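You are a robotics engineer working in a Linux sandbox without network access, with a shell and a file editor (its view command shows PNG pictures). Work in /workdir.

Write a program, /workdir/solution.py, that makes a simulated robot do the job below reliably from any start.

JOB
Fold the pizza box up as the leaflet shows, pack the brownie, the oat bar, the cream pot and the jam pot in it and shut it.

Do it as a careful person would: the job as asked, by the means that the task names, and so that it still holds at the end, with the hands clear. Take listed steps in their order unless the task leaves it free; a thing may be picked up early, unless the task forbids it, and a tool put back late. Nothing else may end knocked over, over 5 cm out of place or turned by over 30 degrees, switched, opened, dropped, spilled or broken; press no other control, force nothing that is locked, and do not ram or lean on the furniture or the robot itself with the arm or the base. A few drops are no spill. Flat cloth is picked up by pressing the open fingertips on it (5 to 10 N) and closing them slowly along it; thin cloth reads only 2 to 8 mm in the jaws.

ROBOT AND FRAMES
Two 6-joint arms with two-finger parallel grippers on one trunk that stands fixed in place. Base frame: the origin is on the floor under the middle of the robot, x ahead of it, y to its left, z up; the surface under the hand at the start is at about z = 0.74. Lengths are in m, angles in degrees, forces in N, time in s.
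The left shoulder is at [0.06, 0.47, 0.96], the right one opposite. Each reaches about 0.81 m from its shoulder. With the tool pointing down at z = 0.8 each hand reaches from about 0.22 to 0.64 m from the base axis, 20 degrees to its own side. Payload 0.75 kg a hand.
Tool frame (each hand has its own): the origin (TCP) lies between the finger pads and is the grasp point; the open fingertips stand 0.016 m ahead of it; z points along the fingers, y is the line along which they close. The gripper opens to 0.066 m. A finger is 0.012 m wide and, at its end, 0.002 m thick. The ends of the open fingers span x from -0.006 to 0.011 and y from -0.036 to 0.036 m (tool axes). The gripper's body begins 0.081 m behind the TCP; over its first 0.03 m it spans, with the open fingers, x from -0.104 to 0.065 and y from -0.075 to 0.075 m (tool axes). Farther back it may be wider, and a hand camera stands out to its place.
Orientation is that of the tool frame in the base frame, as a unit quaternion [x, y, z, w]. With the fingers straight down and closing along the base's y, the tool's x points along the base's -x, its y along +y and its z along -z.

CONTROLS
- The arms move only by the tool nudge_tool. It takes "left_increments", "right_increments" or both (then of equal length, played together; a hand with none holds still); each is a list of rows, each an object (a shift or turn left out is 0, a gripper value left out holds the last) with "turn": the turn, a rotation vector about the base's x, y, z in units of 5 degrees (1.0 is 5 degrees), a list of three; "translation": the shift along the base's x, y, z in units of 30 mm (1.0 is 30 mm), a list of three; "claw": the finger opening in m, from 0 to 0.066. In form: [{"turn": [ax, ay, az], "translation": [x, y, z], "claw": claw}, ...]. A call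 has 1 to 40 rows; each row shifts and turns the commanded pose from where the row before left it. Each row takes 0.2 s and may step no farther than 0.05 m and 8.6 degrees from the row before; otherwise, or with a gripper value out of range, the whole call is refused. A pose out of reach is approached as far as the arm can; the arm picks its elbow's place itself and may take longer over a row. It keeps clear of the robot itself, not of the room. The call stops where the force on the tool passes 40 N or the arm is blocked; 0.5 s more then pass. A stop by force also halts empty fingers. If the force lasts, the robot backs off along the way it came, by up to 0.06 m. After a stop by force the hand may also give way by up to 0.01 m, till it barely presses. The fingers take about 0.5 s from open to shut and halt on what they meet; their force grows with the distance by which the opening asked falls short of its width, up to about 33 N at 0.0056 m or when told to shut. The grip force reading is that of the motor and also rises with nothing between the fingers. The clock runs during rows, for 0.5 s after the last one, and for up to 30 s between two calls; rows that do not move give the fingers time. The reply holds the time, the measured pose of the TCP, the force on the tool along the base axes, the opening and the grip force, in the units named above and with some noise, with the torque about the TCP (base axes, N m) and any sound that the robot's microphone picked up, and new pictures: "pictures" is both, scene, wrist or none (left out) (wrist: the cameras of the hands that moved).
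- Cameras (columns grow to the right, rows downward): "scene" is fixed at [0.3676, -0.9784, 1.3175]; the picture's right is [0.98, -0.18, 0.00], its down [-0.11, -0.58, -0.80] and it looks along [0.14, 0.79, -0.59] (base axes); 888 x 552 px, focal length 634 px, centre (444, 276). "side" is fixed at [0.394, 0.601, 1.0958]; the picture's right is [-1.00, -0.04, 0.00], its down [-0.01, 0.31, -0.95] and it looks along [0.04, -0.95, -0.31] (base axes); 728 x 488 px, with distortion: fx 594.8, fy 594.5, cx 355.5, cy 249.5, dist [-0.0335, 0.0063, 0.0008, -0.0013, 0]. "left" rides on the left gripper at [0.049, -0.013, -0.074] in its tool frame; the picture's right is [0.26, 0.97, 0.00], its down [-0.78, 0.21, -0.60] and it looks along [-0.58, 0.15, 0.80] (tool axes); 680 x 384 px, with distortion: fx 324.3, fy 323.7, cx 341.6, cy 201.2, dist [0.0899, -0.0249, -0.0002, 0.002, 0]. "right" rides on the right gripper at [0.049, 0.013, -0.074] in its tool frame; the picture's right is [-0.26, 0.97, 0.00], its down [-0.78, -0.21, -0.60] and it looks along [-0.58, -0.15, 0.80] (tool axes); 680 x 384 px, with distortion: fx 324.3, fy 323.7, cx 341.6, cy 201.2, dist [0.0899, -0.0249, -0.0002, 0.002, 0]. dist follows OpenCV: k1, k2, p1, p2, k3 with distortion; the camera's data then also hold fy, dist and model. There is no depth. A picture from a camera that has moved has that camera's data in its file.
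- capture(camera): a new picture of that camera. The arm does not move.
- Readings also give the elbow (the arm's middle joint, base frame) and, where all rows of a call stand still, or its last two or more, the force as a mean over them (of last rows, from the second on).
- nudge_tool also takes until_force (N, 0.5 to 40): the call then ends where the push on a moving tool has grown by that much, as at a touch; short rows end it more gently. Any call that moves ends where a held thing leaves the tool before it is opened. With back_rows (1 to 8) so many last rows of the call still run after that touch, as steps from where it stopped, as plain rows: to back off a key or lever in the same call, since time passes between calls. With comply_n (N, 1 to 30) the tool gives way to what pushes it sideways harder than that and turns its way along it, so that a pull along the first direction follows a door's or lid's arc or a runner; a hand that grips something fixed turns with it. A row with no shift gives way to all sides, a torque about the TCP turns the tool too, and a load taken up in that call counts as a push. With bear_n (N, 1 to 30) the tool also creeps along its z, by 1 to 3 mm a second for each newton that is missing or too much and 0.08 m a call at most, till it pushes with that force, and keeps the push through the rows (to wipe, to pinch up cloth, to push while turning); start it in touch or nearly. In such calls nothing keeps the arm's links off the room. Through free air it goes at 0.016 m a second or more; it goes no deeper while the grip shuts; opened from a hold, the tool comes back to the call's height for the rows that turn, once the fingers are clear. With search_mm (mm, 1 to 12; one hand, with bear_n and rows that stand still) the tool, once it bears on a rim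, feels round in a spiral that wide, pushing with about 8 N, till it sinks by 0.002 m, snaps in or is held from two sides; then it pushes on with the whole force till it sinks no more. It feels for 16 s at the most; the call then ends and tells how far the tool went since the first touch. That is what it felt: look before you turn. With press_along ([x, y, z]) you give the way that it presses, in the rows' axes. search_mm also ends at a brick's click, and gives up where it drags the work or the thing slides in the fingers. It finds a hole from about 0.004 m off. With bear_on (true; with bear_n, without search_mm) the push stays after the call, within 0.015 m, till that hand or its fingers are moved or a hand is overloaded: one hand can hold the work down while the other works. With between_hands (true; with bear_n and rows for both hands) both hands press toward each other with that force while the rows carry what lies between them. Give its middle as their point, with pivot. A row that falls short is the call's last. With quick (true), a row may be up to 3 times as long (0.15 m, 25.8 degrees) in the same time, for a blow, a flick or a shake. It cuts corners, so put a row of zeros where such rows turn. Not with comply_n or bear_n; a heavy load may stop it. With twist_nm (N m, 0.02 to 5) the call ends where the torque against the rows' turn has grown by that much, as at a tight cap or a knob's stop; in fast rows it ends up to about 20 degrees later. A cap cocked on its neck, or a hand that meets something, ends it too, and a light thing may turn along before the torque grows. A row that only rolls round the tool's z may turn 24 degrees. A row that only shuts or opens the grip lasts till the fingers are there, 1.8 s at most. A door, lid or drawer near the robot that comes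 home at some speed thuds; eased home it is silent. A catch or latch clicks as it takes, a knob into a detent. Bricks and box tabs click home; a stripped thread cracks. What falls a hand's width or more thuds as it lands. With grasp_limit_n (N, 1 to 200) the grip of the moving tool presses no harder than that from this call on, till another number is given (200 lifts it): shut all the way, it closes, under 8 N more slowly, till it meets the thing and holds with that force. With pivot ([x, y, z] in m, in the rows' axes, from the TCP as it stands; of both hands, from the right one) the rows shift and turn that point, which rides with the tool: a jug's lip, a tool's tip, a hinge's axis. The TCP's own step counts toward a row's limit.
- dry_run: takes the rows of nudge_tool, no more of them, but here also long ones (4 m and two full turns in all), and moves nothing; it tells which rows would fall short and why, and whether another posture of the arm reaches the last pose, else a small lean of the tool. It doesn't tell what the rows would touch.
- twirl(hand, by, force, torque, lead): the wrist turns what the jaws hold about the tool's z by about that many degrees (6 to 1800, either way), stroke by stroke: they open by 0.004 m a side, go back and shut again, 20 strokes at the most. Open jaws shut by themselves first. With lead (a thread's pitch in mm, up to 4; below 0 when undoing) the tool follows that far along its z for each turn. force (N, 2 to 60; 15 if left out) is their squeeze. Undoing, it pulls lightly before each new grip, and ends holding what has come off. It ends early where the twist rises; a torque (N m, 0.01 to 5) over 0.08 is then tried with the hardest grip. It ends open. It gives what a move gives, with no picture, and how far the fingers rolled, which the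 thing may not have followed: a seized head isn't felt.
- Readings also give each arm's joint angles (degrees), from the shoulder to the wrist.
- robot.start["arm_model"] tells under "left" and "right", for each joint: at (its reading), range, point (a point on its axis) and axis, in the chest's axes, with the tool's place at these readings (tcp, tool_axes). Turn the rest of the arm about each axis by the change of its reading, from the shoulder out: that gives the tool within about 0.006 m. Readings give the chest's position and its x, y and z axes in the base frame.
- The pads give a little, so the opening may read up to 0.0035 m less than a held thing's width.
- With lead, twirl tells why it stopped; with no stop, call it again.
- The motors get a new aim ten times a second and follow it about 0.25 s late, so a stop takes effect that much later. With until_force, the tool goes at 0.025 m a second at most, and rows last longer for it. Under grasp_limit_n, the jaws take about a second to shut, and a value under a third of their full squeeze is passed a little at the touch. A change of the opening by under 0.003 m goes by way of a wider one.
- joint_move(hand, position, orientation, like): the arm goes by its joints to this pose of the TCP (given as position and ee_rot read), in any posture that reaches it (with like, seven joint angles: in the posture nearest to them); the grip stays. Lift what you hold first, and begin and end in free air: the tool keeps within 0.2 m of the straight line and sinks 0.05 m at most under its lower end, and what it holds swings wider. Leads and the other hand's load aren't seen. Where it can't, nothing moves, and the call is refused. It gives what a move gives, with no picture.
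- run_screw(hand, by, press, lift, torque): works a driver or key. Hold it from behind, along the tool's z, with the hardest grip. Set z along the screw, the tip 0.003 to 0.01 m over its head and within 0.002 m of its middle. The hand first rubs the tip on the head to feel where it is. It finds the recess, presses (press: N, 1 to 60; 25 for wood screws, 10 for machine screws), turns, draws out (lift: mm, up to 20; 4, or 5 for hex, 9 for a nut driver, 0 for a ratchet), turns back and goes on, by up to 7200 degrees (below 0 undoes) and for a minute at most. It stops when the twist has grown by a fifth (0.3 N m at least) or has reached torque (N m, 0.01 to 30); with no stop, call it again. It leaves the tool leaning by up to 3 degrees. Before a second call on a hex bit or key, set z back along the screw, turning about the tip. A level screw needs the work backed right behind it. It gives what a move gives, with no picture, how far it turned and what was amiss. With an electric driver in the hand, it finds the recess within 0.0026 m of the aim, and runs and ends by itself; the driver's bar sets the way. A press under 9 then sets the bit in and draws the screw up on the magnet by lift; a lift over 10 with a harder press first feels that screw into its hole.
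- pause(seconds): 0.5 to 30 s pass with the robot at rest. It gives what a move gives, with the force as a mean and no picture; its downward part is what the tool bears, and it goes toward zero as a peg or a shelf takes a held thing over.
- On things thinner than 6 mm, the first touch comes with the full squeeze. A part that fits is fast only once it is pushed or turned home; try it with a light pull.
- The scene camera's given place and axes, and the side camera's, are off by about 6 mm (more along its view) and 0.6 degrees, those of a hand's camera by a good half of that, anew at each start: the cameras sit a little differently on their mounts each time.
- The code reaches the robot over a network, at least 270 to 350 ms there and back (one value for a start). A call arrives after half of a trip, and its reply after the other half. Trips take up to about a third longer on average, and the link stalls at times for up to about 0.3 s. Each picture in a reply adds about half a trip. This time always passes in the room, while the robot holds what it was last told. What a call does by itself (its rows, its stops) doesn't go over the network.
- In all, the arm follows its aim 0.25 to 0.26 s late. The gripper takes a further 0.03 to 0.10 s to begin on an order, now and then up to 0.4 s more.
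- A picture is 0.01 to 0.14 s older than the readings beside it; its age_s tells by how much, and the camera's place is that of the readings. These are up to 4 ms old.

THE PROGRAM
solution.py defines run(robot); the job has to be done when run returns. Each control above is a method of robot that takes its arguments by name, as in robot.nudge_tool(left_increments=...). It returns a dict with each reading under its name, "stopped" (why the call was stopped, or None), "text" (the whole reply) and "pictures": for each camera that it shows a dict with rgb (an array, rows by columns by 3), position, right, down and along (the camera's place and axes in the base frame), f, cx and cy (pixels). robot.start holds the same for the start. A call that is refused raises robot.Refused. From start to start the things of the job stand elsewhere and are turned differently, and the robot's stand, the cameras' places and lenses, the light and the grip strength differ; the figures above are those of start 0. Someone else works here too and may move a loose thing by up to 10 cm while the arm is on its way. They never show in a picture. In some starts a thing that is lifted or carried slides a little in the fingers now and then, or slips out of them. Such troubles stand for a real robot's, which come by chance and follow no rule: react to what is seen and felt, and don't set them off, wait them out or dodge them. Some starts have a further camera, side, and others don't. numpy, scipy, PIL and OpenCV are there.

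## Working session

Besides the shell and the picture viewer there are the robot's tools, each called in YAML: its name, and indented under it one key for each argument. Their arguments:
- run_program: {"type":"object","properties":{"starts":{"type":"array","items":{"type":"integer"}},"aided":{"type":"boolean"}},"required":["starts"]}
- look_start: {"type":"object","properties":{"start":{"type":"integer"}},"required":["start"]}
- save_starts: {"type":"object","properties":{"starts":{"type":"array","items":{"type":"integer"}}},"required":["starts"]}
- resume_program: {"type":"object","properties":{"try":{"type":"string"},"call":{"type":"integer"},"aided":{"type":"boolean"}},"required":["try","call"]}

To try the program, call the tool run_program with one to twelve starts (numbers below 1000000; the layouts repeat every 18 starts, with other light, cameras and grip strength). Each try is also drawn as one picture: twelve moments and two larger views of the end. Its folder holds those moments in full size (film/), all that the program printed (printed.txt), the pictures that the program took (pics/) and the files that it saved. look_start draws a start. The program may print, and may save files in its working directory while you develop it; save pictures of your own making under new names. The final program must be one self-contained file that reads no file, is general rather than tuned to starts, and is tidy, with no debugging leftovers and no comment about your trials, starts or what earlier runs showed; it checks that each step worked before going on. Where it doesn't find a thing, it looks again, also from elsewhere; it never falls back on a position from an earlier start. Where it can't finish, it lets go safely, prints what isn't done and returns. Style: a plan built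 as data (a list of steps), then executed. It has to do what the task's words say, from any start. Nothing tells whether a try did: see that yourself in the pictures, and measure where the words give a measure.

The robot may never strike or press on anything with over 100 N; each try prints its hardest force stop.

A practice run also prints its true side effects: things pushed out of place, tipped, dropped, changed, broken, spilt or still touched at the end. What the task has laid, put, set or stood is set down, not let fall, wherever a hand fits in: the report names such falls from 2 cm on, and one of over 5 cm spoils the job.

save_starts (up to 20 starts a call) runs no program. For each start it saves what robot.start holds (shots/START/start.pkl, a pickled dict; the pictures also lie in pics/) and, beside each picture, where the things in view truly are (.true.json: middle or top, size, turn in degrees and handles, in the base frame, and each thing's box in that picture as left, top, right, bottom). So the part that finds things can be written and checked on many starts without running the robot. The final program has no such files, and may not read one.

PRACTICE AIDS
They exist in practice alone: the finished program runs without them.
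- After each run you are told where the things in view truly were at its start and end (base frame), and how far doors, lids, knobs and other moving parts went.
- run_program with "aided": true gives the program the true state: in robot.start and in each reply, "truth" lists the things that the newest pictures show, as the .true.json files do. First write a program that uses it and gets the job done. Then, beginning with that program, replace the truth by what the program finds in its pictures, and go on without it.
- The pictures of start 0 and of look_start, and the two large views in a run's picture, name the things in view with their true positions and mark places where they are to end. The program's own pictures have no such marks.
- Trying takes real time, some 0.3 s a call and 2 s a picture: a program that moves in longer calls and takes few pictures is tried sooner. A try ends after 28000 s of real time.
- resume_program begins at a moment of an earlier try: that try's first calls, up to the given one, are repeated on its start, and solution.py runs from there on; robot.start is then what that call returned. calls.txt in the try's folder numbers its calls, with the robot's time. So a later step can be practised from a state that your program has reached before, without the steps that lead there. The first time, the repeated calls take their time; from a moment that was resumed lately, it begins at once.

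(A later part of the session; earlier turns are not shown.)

run_program:
  starts: [120,121,122,123,124,125,126,127,128,129,134,135]
  aided: true

```text
start 120: the program ran to its end; ended at 1889 s after 904 calls; force stops 1, the hardest at 40 N; side effects: cream pot was let fall 3 cm into its place; picture: runs/104_start120/film.png
truly, at the start (base frame, m): pizza box middle [0.476, -0.22, 0.741], turned -179.0 degrees; brownie middle [0.318, 0.185, 0.757], turned 76.0 degrees; pizza box inside top [0.476, -0.221, 0.743], turned -179.0 degrees; oat bar middle [0.349, 0.272, 0.755], turned 159.0 degrees; cream pot middle [0.423, 0.151, 0.755], turned 72.0 degrees; jam pot middle [0.45, 0.237, 0.755], turned 72.0 degrees; snack tray middle [0.384, 0.211, 0.742], turned 72.0 degrees; pizza box right front ear middle [0.366, -0.106, 0.741], turned to -0.0 degrees (shut 90.0, open 0.0); blue tea towel middle [0.35, 0.444, 0.767], its own corners [[0.409, 0.524, 0.75], [0.359, 0.477, 0.745], [0.268, 0.362, 0.746], [0.385, 0.455, 0.773]], 19% lying open; pizza box right side middle [0.368, -0.221, 0.741], turned to 0.0 degrees (shut 90.0, open 0.0); pizza box inner wall middle [0.474, -0.057, 0.741], turned to 0.0 degrees (shut 90.0, open 0.0); pizza box wall top middle [0.474, -0.081, 0.741], turned to -0.0 degrees (shut 90.0, open 0.0); green napkin middle [0.485, 0.466, 0.76], its own corners [[0.501, 0.526, 0.745], [0.528, 0.443, 0.745], [0.465, 0.359, 0.751], [0.387, 0.5, 0.768]], 31% lying open; pizza box front wall middle [0.474, -0.106, 0.741], turned to -0.0 degrees (shut 90.0, open 0.0); laundry tray middle [0.485, 0.47, 0.762], turned -90.0 degrees; yellow bar cloth middle [0.619, 0.452, 0.762], its own corners [[0.657, 0.558, 0.767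], [0.632, 0.429, 0.745], [0.612, 0.33, 0.786], [0.533, 0.493, 0.77]], 33% lying open
truly, at the end (base frame, m): pizza box middle [0.402, -0.205, 0.741], turned -173.0 degrees; brownie middle [0.435, -0.242, 0.755], turned 97.0 degrees; pizza box inside top [0.402, -0.207, 0.743], turned -173.0 degrees; oat bar middle [0.431, -0.168, 0.753], turned 95.0 degrees; cream pot middle [0.384, -0.146, 0.764], turned 35.0 degrees; jam pot middle [0.361, -0.179, 0.753], turned 90.0 degrees; blue tea towel middle [0.35, 0.444, 0.767], its own corners [[0.409, 0.524, 0.75], [0.359, 0.477, 0.745], [0.268, 0.362, 0.746], [0.385, 0.455, 0.773]], 19% lying open; green napkin middle [0.485, 0.466, 0.76], its own corners [[0.501, 0.526, 0.745], [0.528, 0.443, 0.745], [0.465, 0.359, 0.751], [0.387, 0.5, 0.768]], 31% lying open; laundry tray middle [0.485, 0.47, 0.762], turned -90.0 degrees; pizza box right back ear middle [0.35, -0.3, 0.763], turned to 89.3 degrees (shut 90.0, open 0.0); pizza box back wall middle [0.413, -0.297, 0.763], turned to 86.9 degrees (shut 90.0, open 0.0); pizza box lid middle [0.402, -0.212, 0.787], turned to 91.1 degrees (shut 90.0, open 0.0); pizza box left back ear middle [0.474, -0.286, 0.763], turned to 89.3 degrees (shut 90.0, open 0.0); pizza box right lid wing middle [0.322, -0.219, 0.771], turned to 94.0 degrees (shut 90.0, open 0.0); pizza box right side middle [0.316, -0.215, 0.763], turned to 89.8 degrees (shut 90.0, open 0.0); yellow bar cloth middle [0.619, 0.452, 0.762], its own corners [[0.657, 0.558, 0.767], [0.632, 0.429, 0.745], [0.612, 0.33, 0.786], [0.533, 0.493, 0.77]], 33% lying open
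truly, parts that move: pizza box right front ear turns from 90 (shut) to 0 (open) degrees: -0 at the start, -24.8 to 136.6 on the way, 89.5 at the end; pizza box right side turns from 90 (shut) to 0 (open) degrees: 0 at the start, 0 to 144.9 on the way, 89.8 at the end; pizza box inner wall turns from 90 (shut) to 0 (open) degrees: 0 at the start, -1.1 to 110.1 on the way, 84.1 at the end; pizza box wall top turns from 90 (shut) to 0 (open) degrees: -0 at the start, -0 to 115 on the way, 94.9 at the end; pizza box front wall turns from 90 (shut) to 0 (open) degrees: -0 at the start, -0.2 to 93.7 on the way, 89.3 at the end; pizza box right lid wing turns from 90 (shut) to 0 (open) degrees: 0 at the start, 0 to 159 on the way, 94 at the end; pizza box right back ear turns from 90 (shut) to 0 (open) degrees: 0 at the start, -24.8 to 146.3 on the way, 89.3 at the end; pizza box lid turns from 90 (shut) to 0 (open) degrees: 0 at the start, -1.1 to 91.3 on the way, 91.1 at the end
MARK 902 shut_ t=1878
END BW=87 FW=89 IW=84 LBE=89 LFE=90 LW=90 LS=90 lid=91 LF=88 RBE=89 RFE=90 RW=94 RS=90 WT=95 box=[ 402. -205.  741.] -173.0 tilt=0

start 121: the program ran to its end; ended at 1833 s after 890 calls; force stops 0; side effects: none; picture: runs/104_start121/film.png
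truly, at the start (base frame, m): pizza box middle [0.431, -0.146, 0.741], turned -169.0 degrees; brownie middle [0.351, 0.262, 0.757], turned 71.0 degrees; pizza box inside top [0.432, -0.147, 0.743], turned -169.0 degrees; oat bar middle [0.39, 0.347, 0.755], turned 154.0 degrees; cream pot middle [0.452, 0.219, 0.755], turned 67.0 degrees; jam pot middle [0.487, 0.301, 0.755], turned 67.0 degrees; pizza box right front ear middle [0.303, -0.054, 0.741], turned to -0.0 degrees (shut 90.0, open 0.0); pizza box wall top middle [0.404, -0.01, 0.741], turned to 0.0 degrees (shut 90.0, open 0.0); pizza box inner wall middle [0.399, 0.014, 0.741], turned to 0.0 degrees (shut 90.0, open 0.0); snack tray middle [0.419, 0.282, 0.742], turned 67.0 degrees; pizza box front wall middle [0.409, -0.035, 0.741], turned to -0.0 degrees (shut 90.0, open 0.0); pizza box right side middle [0.325, -0.167, 0.741], turned to 0.0 degrees (shut 90.0, open 0.0); blue tea towel middle [0.35, 0.544, 0.767], its own corners [[0.409, 0.624, 0.75], [0.359, 0.577, 0.745], [0.268, 0.462, 0.746], [0.385, 0.555, 0.773]], 19% lying open; green napkin middle [0.485, 0.566, 0.76], its own corners [[0.501, 0.626, 0.745], [0.528, 0.543, 0.745], [0.465, 0.459, 0.751], [0.387, 0.6, 0.768]], 31% lying open; laundry tray middle [0.485, 0.57, 0.762], turned -90.0 degrees; pizza box left front ear middle [0.515, -0.011, 0.741], turned to -0.0 degrees (shut 90.0, open 0.0)
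truly, at the end (base frame, m): pizza box middle [0.406, -0.204, 0.741], turned -174.0 degrees; brownie middle [0.437, -0.241, 0.755], turned 5.0 degrees; pizza box inside top [0.406, -0.205, 0.743], turned -174.0 degrees; oat bar middle [0.431, -0.163, 0.753], turned -85.0 degrees; cream pot middle [0.368, -0.24, 0.753], turned -19.0 degrees; jam pot middle [0.369, -0.165, 0.753], turned 72.0 degrees; blue tea towel middle [0.35, 0.544, 0.767], its own corners [[0.409, 0.624, 0.75], [0.359, 0.577, 0.745], [0.268, 0.462, 0.746], [0.385, 0.555, 0.773]], 19% lying open; green napkin middle [0.485, 0.566, 0.76], its own corners [[0.501, 0.626, 0.745], [0.528, 0.543, 0.745], [0.465, 0.459, 0.751], [0.387, 0.6, 0.768]], 31% lying open; laundry tray middle [0.485, 0.57, 0.762], turned -90.0 degrees; pizza box right back ear middle [0.353, -0.298, 0.763], turned to 89.3 degrees (shut 90.0, open 0.0); pizza box back wall middle [0.415, -0.296, 0.763], turned to 87.2 degrees (shut 90.0, open 0.0); pizza box left back ear middle [0.477, -0.285, 0.763], turned to 89.3 degrees (shut 90.0, open 0.0); pizza box lid middle [0.406, -0.211, 0.782], turned to 94.2 degrees (shut 90.0, open 0.0); pizza box right lid wing middle [0.325, -0.217, 0.766], turned to 93.0 degrees (shut 90.0, open 0.0); pizza box right side middle [0.319, -0.213, 0.763], turned to 89.4 degrees (shut 90.0, open 0.0); yellow bar cloth middle [0.619, 0.552, 0.762], its own corners [[0.657, 0.658, 0.767], [0.632, 0.529, 0.745], [0.612, 0.43, 0.786], [0.533, 0.593, 0.77]], 33% lying open
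truly, parts that move: pizza box right front ear turns from 90 (shut) to 0 (open) degrees: -0 at the start, -26.6 to 138.1 on the way, 89.5 at the end; pizza box wall top turns from 90 (shut) to 0 (open) degrees: 0 at the start, 0 to 99.6 on the way, 91.8 at the end; pizza box inner wall turns from 90 (shut) to 0 (open) degrees: 0 at the start, 0 to 110.5 on the way, 87.3 at the end; pizza box front wall turns from 90 (shut) to 0 (open) degrees: -0 at the start, -0.2 to 91.9 on the way, 89.3 at the end; pizza box right side turns from 90 (shut) to 0 (open) degrees: 0 at the start, 0 to 145.5 on the way, 89.4 at the end; pizza box left front ear turns from 90 (shut) to 0 (open) degrees: -0 at the start, -26 to 131.7 on the way, 89.5 at the end; pizza box right lid wing turns from 90 (shut) to 0 (open) degrees: 0 at the start, 0 to 156.6 on the way, 93 at the end; pizza box right back ear turns from 90 (shut) to 0 (open) degrees: 0 at the start, -26.6 to 146.8 on the way, 89.3 at the end
MARK 888 shut_ t=1822
END BW=87 FW=89 IW=87 LBE=89 LFE=90 LW=90 LS=89 lid=94 LF=85 RBE=89 RFE=90 RW=93 RS=89 WT=92 box=[ 406. -204.  741.] -174.0 tilt=0

start 122: the program ran to its end; ended at 1971 s after 927 calls; force stops 1, the hardest at 45 N; side effects: snack jam was dropped, not set down; jam pot was let fall 5 cm into its place; picture: runs/104_start122/film.png
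truly, at the start (base frame, m): pizza box middle [0.362, -0.245, 0.741], turned -159.0 degrees; brownie middle [0.461, 0.231, 0.757], turned -67.0 degrees; pizza box inside top [0.363, -0.247, 0.743], turned -159.0 degrees; oat bar middle [0.489, 0.143, 0.755], turned 16.0 degrees; cream pot middle [0.357, 0.195, 0.755], turned -71.0 degrees; jam pot middle [0.387, 0.11, 0.755], turned -71.0 degrees; pizza box front wall middle [0.321, -0.14, 0.741], turned to -0.0 degrees (shut 90.0, open 0.0); pizza box left side middle [0.463, -0.205, 0.741], turned to 0.0 degrees (shut 90.0, open 0.0); pizza box wall top middle [0.312, -0.116, 0.741], turned to 0.0 degrees (shut 90.0, open 0.0); pizza box left front ear middle [0.421, -0.098, 0.741], turned to -0.0 degrees (shut 90.0, open 0.0); pizza box inner wall middle [0.303, -0.094, 0.741], turned to 0.0 degrees (shut 90.0, open 0.0); pizza box right side middle [0.262, -0.285, 0.741], turned to 0.0 degrees (shut 90.0, open 0.0); pizza box right front ear middle [0.22, -0.177, 0.741], turned to -0.0 degrees (shut 90.0, open 0.0); pizza box back wall middle [0.404, -0.35, 0.741], turned to -0.0 degrees (shut 90.0, open 0.0); snack tray middle [0.424, 0.171, 0.742], turned -71.0 degrees; pizza box left back ear middle [0.504, -0.31, 0.741], turned to 0.0 degrees (shut 90.0, open 0.0)
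truly, at the end (base frame, m): pizza box middle [0.393, -0.188, 0.741], turned -173.0 degrees; brownie middle [0.424, -0.223, 0.755], turned 6.0 degrees; pizza box inside top [0.393, -0.189, 0.743], turned -173.0 degrees; oat bar middle [0.417, -0.151, 0.753], turned -83.0 degrees; cream pot middle [0.355, -0.224, 0.753], turned -154.0 degrees; jam pot middle [0.362, -0.154, 0.753], turned -65.0 degrees; blue tea towel middle [0.35, 0.445, 0.767], its own corners [[0.409, 0.524, 0.75], [0.359, 0.477, 0.745], [0.268, 0.362, 0.746], [0.385, 0.455, 0.773]], 19% lying open; green napkin middle [0.484, 0.467, 0.76], its own corners [[0.501, 0.526, 0.745], [0.528, 0.444, 0.745], [0.464, 0.36, 0.751], [0.387, 0.5, 0.768]], 31% lying open; laundry tray middle [0.485, 0.47, 0.762], turned -90.0 degrees; pizza box right back ear middle [0.342, -0.283, 0.763], turned to 89.3 degrees (shut 90.0, open 0.0); pizza box back wall middle [0.404, -0.28, 0.763], turned to 87.2 degrees (shut 90.0, open 0.0); pizza box left back ear middle [0.465, -0.268, 0.763], turned to 89.3 degrees (shut 90.0, open 0.0); pizza box lid middle [0.394, -0.195, 0.782], turned to 94.1 degrees (shut 90.0, open 0.0); pizza box right lid wing middle [0.314, -0.202, 0.766], turned to 96.4 degrees (shut 90.0, open 0.0); pizza box right side middle [0.307, -0.198, 0.763], turned to 89.8 degrees (shut 90.0, open 0.0); yellow bar cloth middle [0.619, 0.453, 0.762], its own corners [[0.656, 0.558, 0.767], [0.632, 0.429, 0.745], [0.612, 0.33, 0.786], [0.533, 0.493, 0.77]], 33% lying open
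truly, parts that move: pizza box front wall turns from 90 (shut) to 0 (open) degrees: -0 at the start, -0.2 to 96.5 on the way, 89.4 at the end; pizza box left side turns from 90 (shut) to 0 (open) degrees: 0 at the start, 0 to 143.6 on the way, 89.7 at the end; pizza box wall top turns from 90 (shut) to 0 (open) degrees: 0 at the start, 0 to 109.9 on the way, 94.9 at the end; pizza box left front ear turns from 90 (shut) to 0 (open) degrees: -0 at the start, -21.1 to 129.5 on the way, 89.5 at the end; pizza box inner wall turns from 90 (shut) to 0 (open) degrees: 0 at the start, 0 to 109 on the way, 84.2 at the end; pizza box right side turns from 90 (shut) to 0 (open) degrees: 0 at the start, 0 to 145.3 on the way, 89.8 at the end; pizza box right front ear turns from 90 (shut) to 0 (open) degrees: -0 at the start, -26 to 139.1 on the way, 89.5 at the end; pizza box back wall turns from 90 (shut) to 0 (open) degrees: -0 at the start, -0.9 to 89.4 on the way, 87.2 at the end
MARK 925 shut_ t=1960
END BW=87 FW=89 IW=84 LBE=89 LFE=90 LW=90 LS=90 lid=94 LF=85 RBE=89 RFE=90 RW=96 RS=90 WT=95 box=[ 393. -188.  741.] -173.0 tilt=0

start 123: the program ran to its end; ended at 1916 s after 903 calls; force stops 1, the hardest at 46 N; side effects: none; picture: runs/104_start123/film.png
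truly, at the start (base frame, m): pizza box middle [0.36, -0.21, 0.741], turned 178.0 degrees; brownie middle [0.532, 0.143, 0.757], turned -94.0 degrees; pizza box inside top [0.36, -0.212, 0.743], turned 178.0 degrees; oat bar middle [0.516, 0.051, 0.755], turned -11.0 degrees; cream pot middle [0.423, 0.158, 0.755], turned -98.0 degrees; jam pot middle [0.41, 0.069, 0.755], turned -98.0 degrees; pizza box front wall middle [0.364, -0.097, 0.741], turned to -0.0 degrees (shut 90.0, open 0.0); pizza box left side middle [0.468, -0.214, 0.741], turned to 0.0 degrees (shut 90.0, open 0.0); pizza box wall top middle [0.365, -0.072, 0.741], turned to 0.0 degrees (shut 90.0, open 0.0); pizza box left front ear middle [0.472, -0.098, 0.741], turned to -0.0 degrees (shut 90.0, open 0.0); pizza box right side middle [0.252, -0.206, 0.741], turned to 0.0 degrees (shut 90.0, open 0.0); pizza box inner wall middle [0.366, -0.047, 0.741], turned to 0.0 degrees (shut 90.0, open 0.0); snack tray middle [0.471, 0.106, 0.742], turned -98.0 degrees; pizza box back wall middle [0.356, -0.323, 0.741], turned to -0.0 degrees (shut 90.0, open 0.0); pizza box right front ear middle [0.256, -0.091, 0.741], turned to -0.0 degrees (shut 90.0, open 0.0); pizza box left back ear middle [0.464, -0.326, 0.741], turned to 0.0 degrees (shut 90.0, open 0.0)
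truly, at the end (base frame, m): pizza box middle [0.401, -0.197, 0.741], turned -172.0 degrees; brownie middle [0.434, -0.234, 0.755], turned -82.0 degrees; pizza box inside top [0.402, -0.199, 0.743], turned -172.0 degrees; oat bar middle [0.427, -0.156, 0.753], turned 98.0 degrees; cream pot middle [0.365, -0.234, 0.753], turned 179.0 degrees; jam pot middle [0.362, -0.16, 0.753], turned -62.0 degrees; blue tea towel middle [0.35, 0.444, 0.767], its own corners [[0.409, 0.524, 0.75], [0.359, 0.477, 0.745], [0.268, 0.362, 0.746], [0.385, 0.455, 0.773]], 19% lying open; laundry tray middle [0.485, 0.47, 0.762], turned -90.0 degrees; pizza box right back ear middle [0.351, -0.293, 0.763], turned to 89.3 degrees (shut 90.0, open 0.0); pizza box back wall middle [0.414, -0.289, 0.763], turned to 87.1 degrees (shut 90.0, open 0.0); pizza box left back ear middle [0.475, -0.276, 0.763], turned to 89.3 degrees (shut 90.0, open 0.0); pizza box lid middle [0.402, -0.204, 0.783], turned to 93.7 degrees (shut 90.0, open 0.0); pizza box right lid wing middle [0.322, -0.212, 0.767], turned to 94.9 degrees (shut 90.0, open 0.0); pizza box right side middle [0.316, -0.208, 0.763], turned to 89.6 degrees (shut 90.0, open 0.0); pizza box left lid wing middle [0.483, -0.191, 0.767], turned to 90.5 degrees (shut 90.0, open 0.0); pizza box left side middle [0.487, -0.186, 0.763], turned to 89.5 degrees (shut 90.0, open 0.0)
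truly, parts that move: pizza box front wall turns from 90 (shut) to 0 (open) degrees: -0 at the start, -0.2 to 94.9 on the way, 89.3 at the end; pizza box left side turns from 90 (shut) to 0 (open) degrees: 0 at the start, 0 to 144.2 on the way, 89.5 at the end; pizza box wall top turns from 90 (shut) to 0 (open) degrees: 0 at the start, -0.1 to 110.3 on the way, 93.5 at the end; pizza box left front ear turns from 90 (shut) to 0 (open) degrees: -0 at the start, -22.9 to 131.4 on the way, 89.5 at the end; pizza box right side turns from 90 (shut) to 0 (open) degrees: 0 at the start, 0 to 146.4 on the way, 89.6 at the end; pizza box inner wall turns from 90 (shut) to 0 (open) degrees: 0 at the start, 0 to 110.5 on the way, 85.5 at the end; pizza box back wall turns from 90 (shut) to 0 (open) degrees: -0 at the start, -0.5 to 90.6 on the way, 87.1 at the end; pizza box right front ear turns from 90 (shut) to 0 (open) degrees: -0 at the start, -27.9 to 138 on the way, 89.5 at the end
MARK 901 shut_ t=1905
END BW=87 FW=89 IW=86 LBE=89 LFE=90 LW=90 LS=90 lid=94 LF=86 RBE=89 RFE=90 RW=95 RS=90 WT=94 box=[ 401. -197.  741.] -172.0 tilt=0

start 124: the program ran to its end; ended at 1952 s after 925 calls; force stops 1, the hardest at 40 N; side effects: none; picture: runs/104_start124/film.png
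truly, at the start (base frame, m): pizza box middle [0.453, -0.215, 0.741], turned 176.0 degrees; brownie middle [0.514, 0.201, 0.757], turned 171.0 degrees; pizza box inside top [0.453, -0.217, 0.743], turned 176.0 degrees; oat bar middle [0.425, 0.225, 0.755], turned -106.0 degrees; cream pot middle [0.54, 0.308, 0.755], turned 167.0 degrees; jam pot middle [0.452, 0.329, 0.755], turned 167.0 degrees; pizza box right front ear middle [0.354, -0.092, 0.741], turned to -0.0 degrees (shut 90.0, open 0.0); snack tray middle [0.483, 0.265, 0.742], turned 167.0 degrees; pizza box inner wall middle [0.465, -0.053, 0.741], turned to 0.0 degrees (shut 90.0, open 0.0); pizza box wall top middle [0.463, -0.078, 0.741], turned to -0.0 degrees (shut 90.0, open 0.0); pizza box front wall middle [0.461, -0.103, 0.741], turned to -0.0 degrees (shut 90.0, open 0.0); pizza box right side middle [0.345, -0.207, 0.741], turned to 0.0 degrees (shut 90.0, open 0.0); blue tea towel middle [0.4, 0.544, 0.767], its own corners [[0.459, 0.624, 0.75], [0.409, 0.577, 0.745], [0.318, 0.462, 0.746], [0.435, 0.555, 0.773]], 19% lying open; pizza box left front ear middle [0.569, -0.109, 0.741], turned to -0.0 degrees (shut 90.0, open 0.0); pizza box right back ear middle [0.337, -0.32, 0.741], turned to 0.0 degrees (shut 90.0, open 0.0); green napkin middle [0.535, 0.566, 0.76], its own corners [[0.551, 0.626, 0.745], [0.578, 0.543, 0.745], [0.515, 0.459, 0.751], [0.437, 0.6, 0.768]], 31% lying open
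truly, at the end (base frame, m): pizza box middle [0.398, -0.204, 0.741], turned -172.0 degrees; brownie middle [0.432, -0.234, 0.755], turned -172.0 degrees; pizza box inside top [0.398, -0.206, 0.743], turned -172.0 degrees; oat bar middle [0.424, -0.162, 0.753], turned -82.0 degrees; cream pot middle [0.364, -0.24, 0.753], turned 85.0 degrees; jam pot middle [0.362, -0.162, 0.753], turned 175.0 degrees; blue tea towel middle [0.4, 0.544, 0.767], its own corners [[0.459, 0.624, 0.75], [0.409, 0.577, 0.745], [0.318, 0.462, 0.746], [0.435, 0.555, 0.773]], 19% lying open; pizza box right back ear middle [0.349, -0.3, 0.763], turned to 89.3 degrees (shut 90.0, open 0.0); green napkin middle [0.535, 0.566, 0.76], its own corners [[0.551, 0.626, 0.745], [0.578, 0.543, 0.745], [0.515, 0.459, 0.751], [0.437, 0.6, 0.768]], 31% lying open; pizza box back wall middle [0.411, -0.296, 0.763], turned to 87.1 degrees (shut 90.0, open 0.0); laundry tray middle [0.535, 0.57, 0.762], turned -90.0 degrees; pizza box left back ear middle [0.472, -0.283, 0.763], turned to 89.3 degrees (shut 90.0, open 0.0); pizza box lid middle [0.399, -0.211, 0.783], turned to 93.9 degrees (shut 90.0, open 0.0); pizza box right lid wing middle [0.319, -0.219, 0.766], turned to 94.9 degrees (shut 90.0, open 0.0); pizza box right side middle [0.312, -0.216, 0.763], turned to 89.7 degrees (shut 90.0, open 0.0); pizza box left lid wing middle [0.48, -0.197, 0.766], turned to 90.5 degrees (shut 90.0, open 0.0)
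truly, parts that move: pizza box right front ear turns from 90 (shut) to 0 (open) degrees: -0 at the start, -25.9 to 136.4 on the way, 89.5 at the end; pizza box inner wall turns from 90 (shut) to 0 (open) degrees: 0 at the start, -1.2 to 110.7 on the way, 84.8 at the end; pizza box wall top turns from 90 (shut) to 0 (open) degrees: -0 at the start, -0 to 113 on the way, 94.2 at the end; pizza box front wall turns from 90 (shut) to 0 (open) degrees: -0 at the start, -0.2 to 93.1 on the way, 89.3 at the end; pizza box right side turns from 90 (shut) to 0 (open) degrees: 0 at the start, 0 to 145.3 on the way, 89.7 at the end; pizza box left front ear turns from 90 (shut) to 0 (open) degrees: -0 at the start, -19.7 to 131.7 on the way, 89.5 at the end; pizza box right back ear turns from 90 (shut) to 0 (open) degrees: 0 at the start, -25.8 to 148.2 on the way, 89.3 at the end; pizza box right lid wing turns from 90 (shut) to 0 (open) degrees: 0 at the start, 0 to 160.5 on the way, 94.9 at the end
MARK 923 shut_ t=1941
END BW=87 FW=89 IW=85 LBE=89 LFE=90 LW=90 LS=90 lid=94 LF=86 RBE=89 RFE=90 RW=95 RS=90 WT=94 box=[ 398. -204.  741.] -172.0 tilt=0

start 125: the program ran to its end; ended at 1825 s after 877 calls; force stops 0; side effects: none; picture: runs/104_start125/film.png
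truly, at the start (base frame, m): pizza box middle [0.421, -0.285, 0.741], turned 171.0 degrees; brownie middle [0.454, 0.102, 0.757], turned 85.0 degrees; pizza box inside top [0.421, -0.286, 0.743], turned 171.0 degrees; oat bar middle [0.472, 0.193, 0.755], turned 168.0 degrees; cream pot middle [0.563, 0.085, 0.755], turned 81.0 degrees; jam pot middle [0.577, 0.173, 0.755], turned 81.0 degrees; snack tray middle [0.515, 0.138, 0.742], turned 81.0 degrees; pizza box right front ear middle [0.332, -0.154, 0.741], turned to -0.0 degrees (shut 90.0, open 0.0); pizza box inner wall middle [0.446, -0.124, 0.741], turned to 0.0 degrees (shut 90.0, open 0.0); pizza box wall top middle [0.442, -0.148, 0.741], turned to 0.0 degrees (shut 90.0, open 0.0); pizza box front wall middle [0.438, -0.173, 0.741], turned to -0.0 degrees (shut 90.0, open 0.0); pizza box right side middle [0.314, -0.268, 0.741], turned to 0.0 degrees (shut 90.0, open 0.0); blue tea towel middle [0.4, 0.394, 0.767], its own corners [[0.459, 0.474, 0.75], [0.409, 0.427, 0.745], [0.318, 0.312, 0.746], [0.435, 0.405, 0.773]], 19% lying open; pizza box left front ear middle [0.545, -0.187, 0.741], turned to -0.0 degrees (shut 90.0, open 0.0); pizza box right back ear middle [0.297, -0.38, 0.741], turned to 0.0 degrees (shut 90.0, open 0.0); pizza box left side middle [0.528, -0.301, 0.741], turned to 0.0 degrees (shut 90.0, open 0.0)
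truly, at the end (base frame, m): pizza box middle [0.403, -0.199, 0.741], turned -173.0 degrees; brownie middle [0.436, -0.235, 0.755], turned 97.0 degrees; pizza box inside top [0.403, -0.2, 0.743], turned -173.0 degrees; oat bar middle [0.43, -0.161, 0.753], turned 97.0 degrees; cream pot middle [0.368, -0.235, 0.753], turned -8.0 degrees; jam pot middle [0.368, -0.163, 0.753], turned 88.0 degrees; blue tea towel middle [0.4, 0.394, 0.767], its own corners [[0.459, 0.474, 0.75], [0.409, 0.427, 0.745], [0.318, 0.312, 0.746], [0.435, 0.405, 0.773]], 19% lying open; pizza box right back ear middle [0.353, -0.294, 0.763], turned to 89.3 degrees (shut 90.0, open 0.0); green napkin middle [0.535, 0.416, 0.76], its own corners [[0.551, 0.476, 0.745], [0.578, 0.393, 0.745], [0.515, 0.309, 0.751], [0.437, 0.45, 0.768]], 31% lying open; pizza box back wall middle [0.415, -0.291, 0.763], turned to 87.1 degrees (shut 90.0, open 0.0); laundry tray middle [0.535, 0.42, 0.762], turned -90.0 degrees; pizza box left back ear middle [0.476, -0.278, 0.763], turned to 89.3 degrees (shut 90.0, open 0.0); pizza box lid middle [0.404, -0.206, 0.783], turned to 93.5 degrees (shut 90.0, open 0.0); pizza box right lid wing middle [0.324, -0.213, 0.767], turned to 97.3 degrees (shut 90.0, open 0.0); pizza box right side middle [0.317, -0.21, 0.763], turned to 89.7 degrees (shut 90.0, open 0.0); pizza box left lid wing middle [0.485, -0.192, 0.767], turned to 90.7 degrees (shut 90.0, open 0.0)
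truly, parts that move: pizza box right front ear turns from 90 (shut) to 0 (open) degrees: -0 at the start, -27.9 to 136.5 on the way, 89.5 at the end; pizza box inner wall turns from 90 (shut) to 0 (open) degrees: 0 at the start, -1.1 to 100.2 on the way, 84.5 at the end; pizza box wall top turns from 90 (shut) to 0 (open) degrees: 0 at the start, 0 to 117.7 on the way, 94.5 at the end; pizza box front wall turns from 90 (shut) to 0 (open) degrees: -0 at the start, -0.3 to 92.8 on the way, 89.4 at the end; pizza box right side turns from 90 (shut) to 0 (open) degrees: 0 at the start, 0 to 146.5 on the way, 89.7 at the end; pizza box left front ear turns from 90 (shut) to 0 (open) degrees: -0 at the start, -28.3 to 130.9 on the way, 89.5 at the end; pizza box right back ear turns from 90 (shut) to 0 (open) degrees: 0 at the start, -27.9 to 147.7 on the way, 89.3 at the end; pizza box left side turns from 90 (shut) to 0 (open) degrees: 0 at the start, 0 to 146.7 on the way, 89.7 at the end
MARK 875 shut_ t=1814
END BW=87 FW=89 IW=84 LBE=89 LFE=90 LW=91 LS=90 lid=94 LF=86 RBE=89 RFE=90 RW=97 RS=90 WT=94 box=[ 403. -199.  741.] -173.0 tilt=0

start 126: the program ran to its end; ended at 1856 s after 913 calls; force stops 0; side effects: none; picture: runs/104_start126/film.png
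truly, at the start (base frame, m): pizza box middle [0.462, -0.25, 0.741], turned 169.0 degrees; brownie middle [0.557, 0.09, 0.757], turned -98.0 degrees; pizza box inside top [0.462, -0.252, 0.743], turned 169.0 degrees; oat bar middle [0.535, 0.0, 0.755], turned -15.0 degrees; cream pot middle [0.449, 0.113, 0.755], turned -102.0 degrees; jam pot middle [0.431, 0.025, 0.755], turned -102.0 degrees; pizza box back wall middle [0.441, -0.361, 0.741], turned to -0.0 degrees (shut 90.0, open 0.0); pizza box right back ear middle [0.335, -0.34, 0.741], turned to 0.0 degrees (shut 90.0, open 0.0); pizza box right side middle [0.356, -0.23, 0.741], turned to 0.0 degrees (shut 90.0, open 0.0); pizza box lid middle [0.421, -0.467, 0.741], turned to 0.0 degrees (shut 90.0, open 0.0); pizza box right lid wing middle [0.324, -0.452, 0.741], turned to 0.0 degrees (shut 90.0, open 0.0); pizza box left back ear middle [0.547, -0.381, 0.741], turned to 0.0 degrees (shut 90.0, open 0.0); pizza box left side middle [0.569, -0.27, 0.741], turned to 0.0 degrees (shut 90.0, open 0.0); pizza box front wall middle [0.484, -0.139, 0.741], turned to -0.0 degrees (shut 90.0, open 0.0); pizza box right front ear middle [0.378, -0.116, 0.741], turned to -0.0 degrees (shut 90.0, open 0.0); pizza box wall top middle [0.488, -0.114, 0.741], turned to 0.0 degrees (shut 90.0, open 0.0)
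truly, at the end (base frame, m): pizza box middle [0.404, -0.205, 0.741], turned -174.0 degrees; brownie middle [0.436, -0.242, 0.755], turned -84.0 degrees; pizza box inside top [0.404, -0.207, 0.743], turned -174.0 degrees; oat bar middle [0.432, -0.166, 0.753], turned -84.0 degrees; cream pot middle [0.37, -0.241, 0.753], turned 174.0 degrees; jam pot middle [0.369, -0.167, 0.753], turned -67.0 degrees; blue tea towel middle [0.45, 0.394, 0.767], its own corners [[0.509, 0.474, 0.75], [0.459, 0.427, 0.745], [0.368, 0.312, 0.746], [0.485, 0.405, 0.773]], 19% lying open; pizza box right back ear middle [0.351, -0.3, 0.763], turned to 89.3 degrees (shut 90.0, open 0.0); pizza box back wall middle [0.414, -0.298, 0.763], turned to 87.2 degrees (shut 90.0, open 0.0); pizza box left back ear middle [0.475, -0.287, 0.763], turned to 89.3 degrees (shut 90.0, open 0.0); pizza box lid middle [0.404, -0.212, 0.782], turned to 94.3 degrees (shut 90.0, open 0.0); pizza box right lid wing middle [0.324, -0.219, 0.766], turned to 94.6 degrees (shut 90.0, open 0.0); pizza box right side middle [0.318, -0.215, 0.763], turned to 89.7 degrees (shut 90.0, open 0.0); green napkin middle [0.585, 0.416, 0.76], its own corners [[0.601, 0.476, 0.745], [0.628, 0.393, 0.745], [0.565, 0.309, 0.751], [0.487, 0.45, 0.768]], 31% lying open; laundry tray middle [0.585, 0.42, 0.762], turned -90.0 degrees; pizza box left lid wing middle [0.486, -0.201, 0.765], turned to 89.8 degrees (shut 90.0, open 0.0)
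truly, parts that move: pizza box back wall turns from 90 (shut) to 0 (open) degrees: -0 at the start, -0.6 to 90 on the way, 87.2 at the end; pizza box right back ear turns from 90 (shut) to 0 (open) degrees: 0 at the start, -27.1 to 145 on the way, 89.3 at the end; pizza box right side turns from 90 (shut) to 0 (open) degrees: 0 at the start, 0 to 145.7 on the way, 89.7 at the end; pizza box lid turns from 90 (shut) to 0 (open) degrees: 0 at the start, -0.8 to 94.3 on the way, 94.3 at the end; pizza box right lid wing turns from 90 (shut) to 0 (open) degrees: 0 at the start, 0 to 158.9 on the way, 94.6 at the end; pizza box left back ear turns from 90 (shut) to 0 (open) degrees: 0 at the start, -22.7 to 149.3 on the way, 89.3 at the end; pizza box left side turns from 90 (shut) to 0 (open) degrees: 0 at the start, 0 to 144.1 on the way, 89.7 at the end; pizza box front wall turns from 90 (shut) to 0 (open) degrees: -0 at the start, -0.2 to 95.5 on the way, 89.4 at the end
MARK 911 shut_ t=1844
END BW=87 FW=89 IW=84 LBE=89 LFE=90 LW=90 LS=90 lid=94 LF=85 RBE=89 RFE=90 RW=95 RS=90 WT=95 box=[ 404. -205.  741.] -174.0 tilt=0

start 127: the program ran to its end; ended at 1470 s after 670 calls; force stops 1, the hardest at 40 N; side effects: none; picture: runs/104_start127/film.png
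truly, at the start (base frame, m): pizza box middle [0.468, -0.283, 0.741], turned 177.0 degrees; brownie middle [0.588, 0.092, 0.757], turned -138.0 degrees; pizza box inside top [0.468, -0.284, 0.743], turned 177.0 degrees; oat bar middle [0.512, 0.037, 0.755], turned -55.0 degrees; cream pot middle [0.52, 0.179, 0.755], turned -142.0 degrees; jam pot middle [0.449, 0.123, 0.755], turned -142.0 degrees; pizza box right side middle [0.36, -0.277, 0.741], turned to 0.0 degrees (shut 90.0, open 0.0); pizza box front wall middle [0.474, -0.17, 0.741], turned to -0.0 degrees (shut 90.0, open 0.0); pizza box right front ear middle [0.366, -0.162, 0.741], turned to -0.0 degrees (shut 90.0, open 0.0); pizza box wall top middle [0.475, -0.145, 0.741], turned to 0.0 degrees (shut 90.0, open 0.0); pizza box inner wall middle [0.477, -0.12, 0.741], turned to 0.0 degrees (shut 90.0, open 0.0); pizza box left side middle [0.576, -0.289, 0.741], turned to 0.0 degrees (shut 90.0, open 0.0); pizza box back wall middle [0.461, -0.396, 0.741], turned to -0.0 degrees (shut 90.0, open 0.0); pizza box left front ear middle [0.582, -0.173, 0.741], turned to -0.0 degrees (shut 90.0, open 0.0); pizza box right back ear middle [0.354, -0.389, 0.741], turned to 0.0 degrees (shut 90.0, open 0.0); pizza box left back ear middle [0.569, -0.401, 0.741], turned to 0.0 degrees (shut 90.0, open 0.0)
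truly, at the end (base frame, m): pizza box middle [0.397, -0.195, 0.742], turned -173.0 degrees; brownie middle [0.466, 0.024, 0.768], turned 38.0 degrees; pizza box inside top [0.397, -0.197, 0.743], turned -173.0 degrees; oat bar middle [0.508, 0.042, 0.755], turned -53.0 degrees; cream pot middle [0.53, 0.186, 0.755], turned -141.0 degrees; jam pot middle [0.46, 0.13, 0.755], turned -141.0 degrees; pizza box lid flap middle [0.425, -0.411, 0.923], turned to 70.1 degrees (shut 90.0, open 0.0); pizza box right lid wing middle [0.339, -0.368, 0.851], turned to 97.1 degrees (shut 90.0, open 0.0); pizza box lid middle [0.419, -0.369, 0.839], turned to 12.6 degrees (shut 90.0, open 0.0); pizza box left lid wing middle [0.499, -0.347, 0.852], turned to 90.5 degrees (shut 90.0, open 0.0); pizza box wall top middle [0.385, -0.107, 0.784], turned to 95.0 degrees (shut 90.0, open 0.0); pizza box front wall middle [0.385, -0.104, 0.763], turned to 89.3 degrees (shut 90.0, open 0.0); pizza box left front ear middle [0.444, -0.1, 0.763], turned to 89.5 degrees (shut 90.0, open 0.0); pizza box inner wall middle [0.386, -0.111, 0.763], turned to 84.0 degrees (shut 90.0, open 0.0); snack tray middle [0.53, 0.116, 0.742], turned -141.0 degrees; pizza box right back ear middle [0.347, -0.292, 0.763], turned to 86.1 degrees (shut 90.0, open 0.0)
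truly, parts that move: pizza box right side turns from 90 (shut) to 0 (open) degrees: 0 at the start, 0 to 146.4 on the way, 89.8 at the end; pizza box front wall turns from 90 (shut) to 0 (open) degrees: -0 at the start, -0.2 to 95.1 on the way, 89.3 at the end; pizza box right front ear turns from 90 (shut) to 0 (open) degrees: -0 at the start, -27.9 to 139.7 on the way, 89.5 at the end; pizza box wall top turns from 90 (shut) to 0 (open) degrees: 0 at the start, 0 to 115 on the way, 95 at the end; pizza box inner wall turns from 90 (shut) to 0 (open) degrees: 0 at the start, -1.1 to 108.6 on the way, 84 at the end; pizza box left side turns from 90 (shut) to 0 (open) degrees: 0 at the start, 0 to 140.8 on the way, 89.8 at the end; pizza box back wall turns from 90 (shut) to 0 (open) degrees: -0 at the start, -0.6 to 42.7 on the way, 40.9 at the end; pizza box left front ear turns from 90 (shut) to 0 (open) degrees: -0 at the start, -13.5 to 134.4 on the way, 89.5 at the end
TROUBLE 669 pack brownie the brownie is out of reach
END BW=41 FW=89 IW=84 LBE=88 LFE=90 LW=90 LS=90 lid=13 LF=70 RBE=86 RFE=90 RW=97 RS=90 WT=95 box=[ 397. -195.  742.] -173.0 tilt=0

start 128: the program ran to its end; ended at 1913 s after 898 calls; force stops 0; side effects: none; picture: runs/104_start128/film.png
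truly, at the start (base frame, m): pizza box middle [0.492, -0.311, 0.741], turned 145.0 degrees; brownie middle [0.452, 0.082, 0.757], turned 147.0 degrees; pizza box inside top [0.491, -0.313, 0.743], turned 145.0 degrees; oat bar middle [0.38, 0.141, 0.755], turned -130.0 degrees; cream pot middle [0.519, 0.17, 0.755], turned 143.0 degrees; jam pot middle [0.447, 0.224, 0.755], turned 143.0 degrees; pizza box right side middle [0.403, -0.249, 0.741], turned to 0.0 degrees (shut 90.0, open 0.0); pizza box right back ear middle [0.339, -0.342, 0.741], turned to 0.0 degrees (shut 90.0, open 0.0); pizza box right front ear middle [0.47, -0.155, 0.741], turned to -0.0 degrees (shut 90.0, open 0.0); pizza box back wall middle [0.427, -0.404, 0.741], turned to -0.0 degrees (shut 90.0, open 0.0); pizza box front wall middle [0.557, -0.219, 0.741], turned to -0.0 degrees (shut 90.0, open 0.0); pizza box wall top middle [0.571, -0.198, 0.741], turned to -0.0 degrees (shut 90.0, open 0.0); snack tray middle [0.45, 0.153, 0.742], turned 143.0 degrees; pizza box right lid wing middle [0.282, -0.438, 0.741], turned to 0.0 degrees (shut 90.0, open 0.0); pizza box inner wall middle [0.585, -0.178, 0.741], turned to 0.0 degrees (shut 90.0, open 0.0); pizza box left side middle [0.58, -0.374, 0.741], turned to 0.0 degrees (shut 90.0, open 0.0)
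truly, at the end (base frame, m): pizza box middle [0.406, -0.214, 0.741], turned -173.0 degrees; brownie middle [0.438, -0.247, 0.755], turned -174.0 degrees; pizza box inside top [0.406, -0.216, 0.743], turned -173.0 degrees; oat bar middle [0.431, -0.173, 0.753], turned -83.0 degrees; cream pot middle [0.373, -0.247, 0.753], turned 22.0 degrees; jam pot middle [0.368, -0.164, 0.763], turned 56.0 degrees; blue tea towel middle [0.4, 0.444, 0.767], its own corners [[0.459, 0.524, 0.75], [0.409, 0.477, 0.745], [0.318, 0.362, 0.746], [0.435, 0.455, 0.773]], 19% lying open; pizza box right back ear middle [0.355, -0.31, 0.763], turned to 89.3 degrees (shut 90.0, open 0.0); green napkin middle [0.535, 0.466, 0.76], its own corners [[0.551, 0.526, 0.745], [0.578, 0.443, 0.745], [0.515, 0.359, 0.751], [0.437, 0.5, 0.768]], 31% lying open; pizza box back wall middle [0.418, -0.306, 0.763], turned to 87.0 degrees (shut 90.0, open 0.0); laundry tray middle [0.535, 0.47, 0.762], turned -90.0 degrees; pizza box right lid wing middle [0.327, -0.228, 0.77], turned to 96.8 degrees (shut 90.0, open 0.0); pizza box lid middle [0.407, -0.221, 0.786], turned to 91.8 degrees (shut 90.0, open 0.0); pizza box left back ear middle [0.479, -0.294, 0.763], turned to 89.3 degrees (shut 90.0, open 0.0); pizza box right side middle [0.32, -0.225, 0.763], turned to 89.1 degrees (shut 90.0, open 0.0); pizza box left lid wing middle [0.488, -0.208, 0.77], turned to 89.9 degrees (shut 90.0, open 0.0)
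truly, parts that move: pizza box right side turns from 90 (shut) to 0 (open) degrees: 0 at the start, 0 to 144.7 on the way, 89.1 at the end; pizza box right back ear turns from 90 (shut) to 0 (open) degrees: 0 at the start, -23.9 to 148.9 on the way, 89.3 at the end; pizza box right front ear turns from 90 (shut) to 0 (open) degrees: -0 at the start, -23.9 to 136.9 on the way, 89.5 at the end; pizza box back wall turns from 90 (shut) to 0 (open) degrees: -0 at the start, -0.6 to 90.6 on the way, 87 at the end; pizza box front wall turns from 90 (shut) to 0 (open) degrees: -0 at the start, -0.3 to 92.7 on the way, 89.3 at the end; pizza box wall top turns from 90 (shut) to 0 (open) degrees: -0 at the start, -0 to 107.8 on the way, 90.2 at the end; pizza box right lid wing turns from 90 (shut) to 0 (open) degrees: 0 at the start, 0 to 163.6 on the way, 96.8 at the end; pizza box inner wall turns from 90 (shut) to 0 (open) degrees: 0 at the start, 0 to 110.8 on the way, 88.8 at the end
MARK 896 shut_ t=1901
END BW=87 FW=89 IW=89 LBE=89 LFE=90 LW=90 LS=89 lid=92 LF=87 RBE=89 RFE=90 RW=97 RS=89 WT=90 box=[ 406. -214.  741.] -173.0 tilt=0

start 129: the program ran to its end; ended at 1906 s after 940 calls; force stops 1, the hardest at 40 N; side effects: none; picture: runs/104_start129/film.png
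truly, at the start (base frame, m): pizza box middle [0.446, -0.155, 0.741], turned -164.0 degrees; brownie middle [0.643, 0.189, 0.757], turned -143.0 degrees; pizza box inside top [0.447, -0.156, 0.743], turned -164.0 degrees; oat bar middle [0.564, 0.14, 0.755], turned -60.0 degrees; cream pot middle [0.582, 0.281, 0.755], turned -147.0 degrees; jam pot middle [0.507, 0.231, 0.755], turned -147.0 degrees; pizza box right front ear middle [0.31, -0.074, 0.741], turned to -0.0 degrees (shut 90.0, open 0.0); pizza box wall top middle [0.408, -0.022, 0.741], turned to 0.0 degrees (shut 90.0, open 0.0); pizza box front wall middle [0.415, -0.046, 0.741], turned to -0.0 degrees (shut 90.0, open 0.0); pizza box inner wall middle [0.401, 0.001, 0.741], turned to 0.0 degrees (shut 90.0, open 0.0); pizza box right side middle [0.342, -0.185, 0.741], turned to 0.0 degrees (shut 90.0, open 0.0); snack tray middle [0.575, 0.21, 0.742], turned -147.0 degrees; blue tea towel middle [0.4, 0.494, 0.767], its own corners [[0.459, 0.574, 0.75], [0.409, 0.527, 0.745], [0.318, 0.412, 0.746], [0.435, 0.505, 0.773]], 19% lying open; pizza box left front ear middle [0.518, -0.014, 0.741], turned to -0.0 degrees (shut 90.0, open 0.0); pizza box right back ear middle [0.374, -0.293, 0.741], turned to 0.0 degrees (shut 90.0, open 0.0); pizza box left side middle [0.55, -0.125, 0.741], turned to 0.0 degrees (shut 90.0, open 0.0)
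truly, at the end (base frame, m): pizza box middle [0.399, -0.203, 0.741], turned -173.0 degrees; brownie middle [0.431, -0.239, 0.755], turned -84.0 degrees; pizza box inside top [0.399, -0.205, 0.743], turned -173.0 degrees; oat bar middle [0.425, -0.167, 0.753], turned -82.0 degrees; cream pot middle [0.363, -0.239, 0.753], turned 85.0 degrees; jam pot middle [0.362, -0.166, 0.753], turned -151.0 degrees; blue tea towel middle [0.4, 0.494, 0.767], its own corners [[0.459, 0.574, 0.75], [0.409, 0.527, 0.745], [0.318, 0.412, 0.746], [0.435, 0.505, 0.773]], 19% lying open; pizza box right back ear middle [0.348, -0.299, 0.763], turned to 89.3 degrees (shut 90.0, open 0.0); green napkin middle [0.535, 0.516, 0.76], its own corners [[0.551, 0.576, 0.745], [0.578, 0.493, 0.745], [0.515, 0.409, 0.751], [0.437, 0.55, 0.768]], 31% lying open; pizza box back wall middle [0.41, -0.295, 0.763], turned to 87.2 degrees (shut 90.0, open 0.0); laundry tray middle [0.535, 0.52, 0.762], turned -90.0 degrees; pizza box left back ear middle [0.471, -0.284, 0.763], turned to 89.3 degrees (shut 90.0, open 0.0); pizza box lid middle [0.4, -0.21, 0.781], turned to 94.8 degrees (shut 90.0, open 0.0); pizza box right lid wing middle [0.319, -0.218, 0.765], turned to 94.2 degrees (shut 90.0, open 0.0); pizza box right side middle [0.313, -0.214, 0.763], turned to 89.8 degrees (shut 90.0, open 0.0); pizza box left lid wing middle [0.481, -0.198, 0.765], turned to 89.8 degrees (shut 90.0, open 0.0)
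truly, parts that move: pizza box right front ear turns from 90 (shut) to 0 (open) degrees: -0 at the start, -27.9 to 135.4 on the way, 89.5 at the end; pizza box wall top turns from 90 (shut) to 0 (open) degrees: 0 at the start, -0.1 to 111.5 on the way, 94.9 at the end; pizza box front wall turns from 90 (shut) to 0 (open) degrees: -0 at the start, -0.2 to 92.9 on the way, 89.4 at the end; pizza box inner wall turns from 90 (shut) to 0 (open) degrees: 0 at the start, -1.1 to 109.5 on the way, 84.1 at the end; pizza box right side turns from 90 (shut) to 0 (open) degrees: 0 at the start, 0 to 146.3 on the way, 89.8 at the end; pizza box left front ear turns from 90 (shut) to 0 (open) degrees: -0 at the start, -19.1 to 131.9 on the way, 89.5 at the end; pizza box right back ear turns from 90 (shut) to 0 (open) degrees: 0 at the start, -27.9 to 146.6 on the way, 89.3 at the end; pizza box left side turns from 90 (shut) to 0 (open) degrees: 0 at the start, 0 to 142.9 on the way, 89.8 at the end
MARK 938 shut_ t=1895
END BW=87 FW=89 IW=84 LBE=89 LFE=90 LW=90 LS=90 lid=95 LF=85 RBE=89 RFE=90 RW=94 RS=90 WT=95 box=[ 399. -203.  741.] -173.0 tilt=0

start 134: the program ran to its end; ended at 1908 s after 934 calls; force stops 2, the hardest at 44 N; side effects: none; picture: runs/104_start134/film.png
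truly, at the start (base frame, m): pizza box middle [0.384, -0.217, 0.741], turned -175.0 degrees; brownie middle [0.508, 0.075, 0.757], turned -169.0 degrees; pizza box inside top [0.384, -0.219, 0.743], turned -175.0 degrees; oat bar middle [0.415, 0.067, 0.755], turned -86.0 degrees; cream pot middle [0.495, 0.184, 0.755], turned -173.0 degrees; jam pot middle [0.405, 0.173, 0.755], turned -173.0 degrees; snack tray middle [0.457, 0.124, 0.742], turned -173.0 degrees; pizza box front wall middle [0.374, -0.104, 0.741], turned to -0.0 degrees (shut 90.0, open 0.0); pizza box wall top middle [0.372, -0.08, 0.741], turned to 0.0 degrees (shut 90.0, open 0.0); pizza box right front ear middle [0.267, -0.111, 0.741], turned to -0.0 degrees (shut 90.0, open 0.0); pizza box inner wall middle [0.37, -0.055, 0.741], turned to 0.0 degrees (shut 90.0, open 0.0); pizza box right side middle [0.276, -0.226, 0.741], turned to 0.0 degrees (shut 90.0, open 0.0); pizza box left front ear middle [0.482, -0.093, 0.741], turned to -0.0 degrees (shut 90.0, open 0.0); pizza box left side middle [0.491, -0.208, 0.741], turned to 0.0 degrees (shut 90.0, open 0.0); pizza box back wall middle [0.393, -0.33, 0.741], turned to -0.0 degrees (shut 90.0, open 0.0); pizza box right back ear middle [0.285, -0.338, 0.741], turned to 0.0 degrees (shut 90.0, open 0.0)
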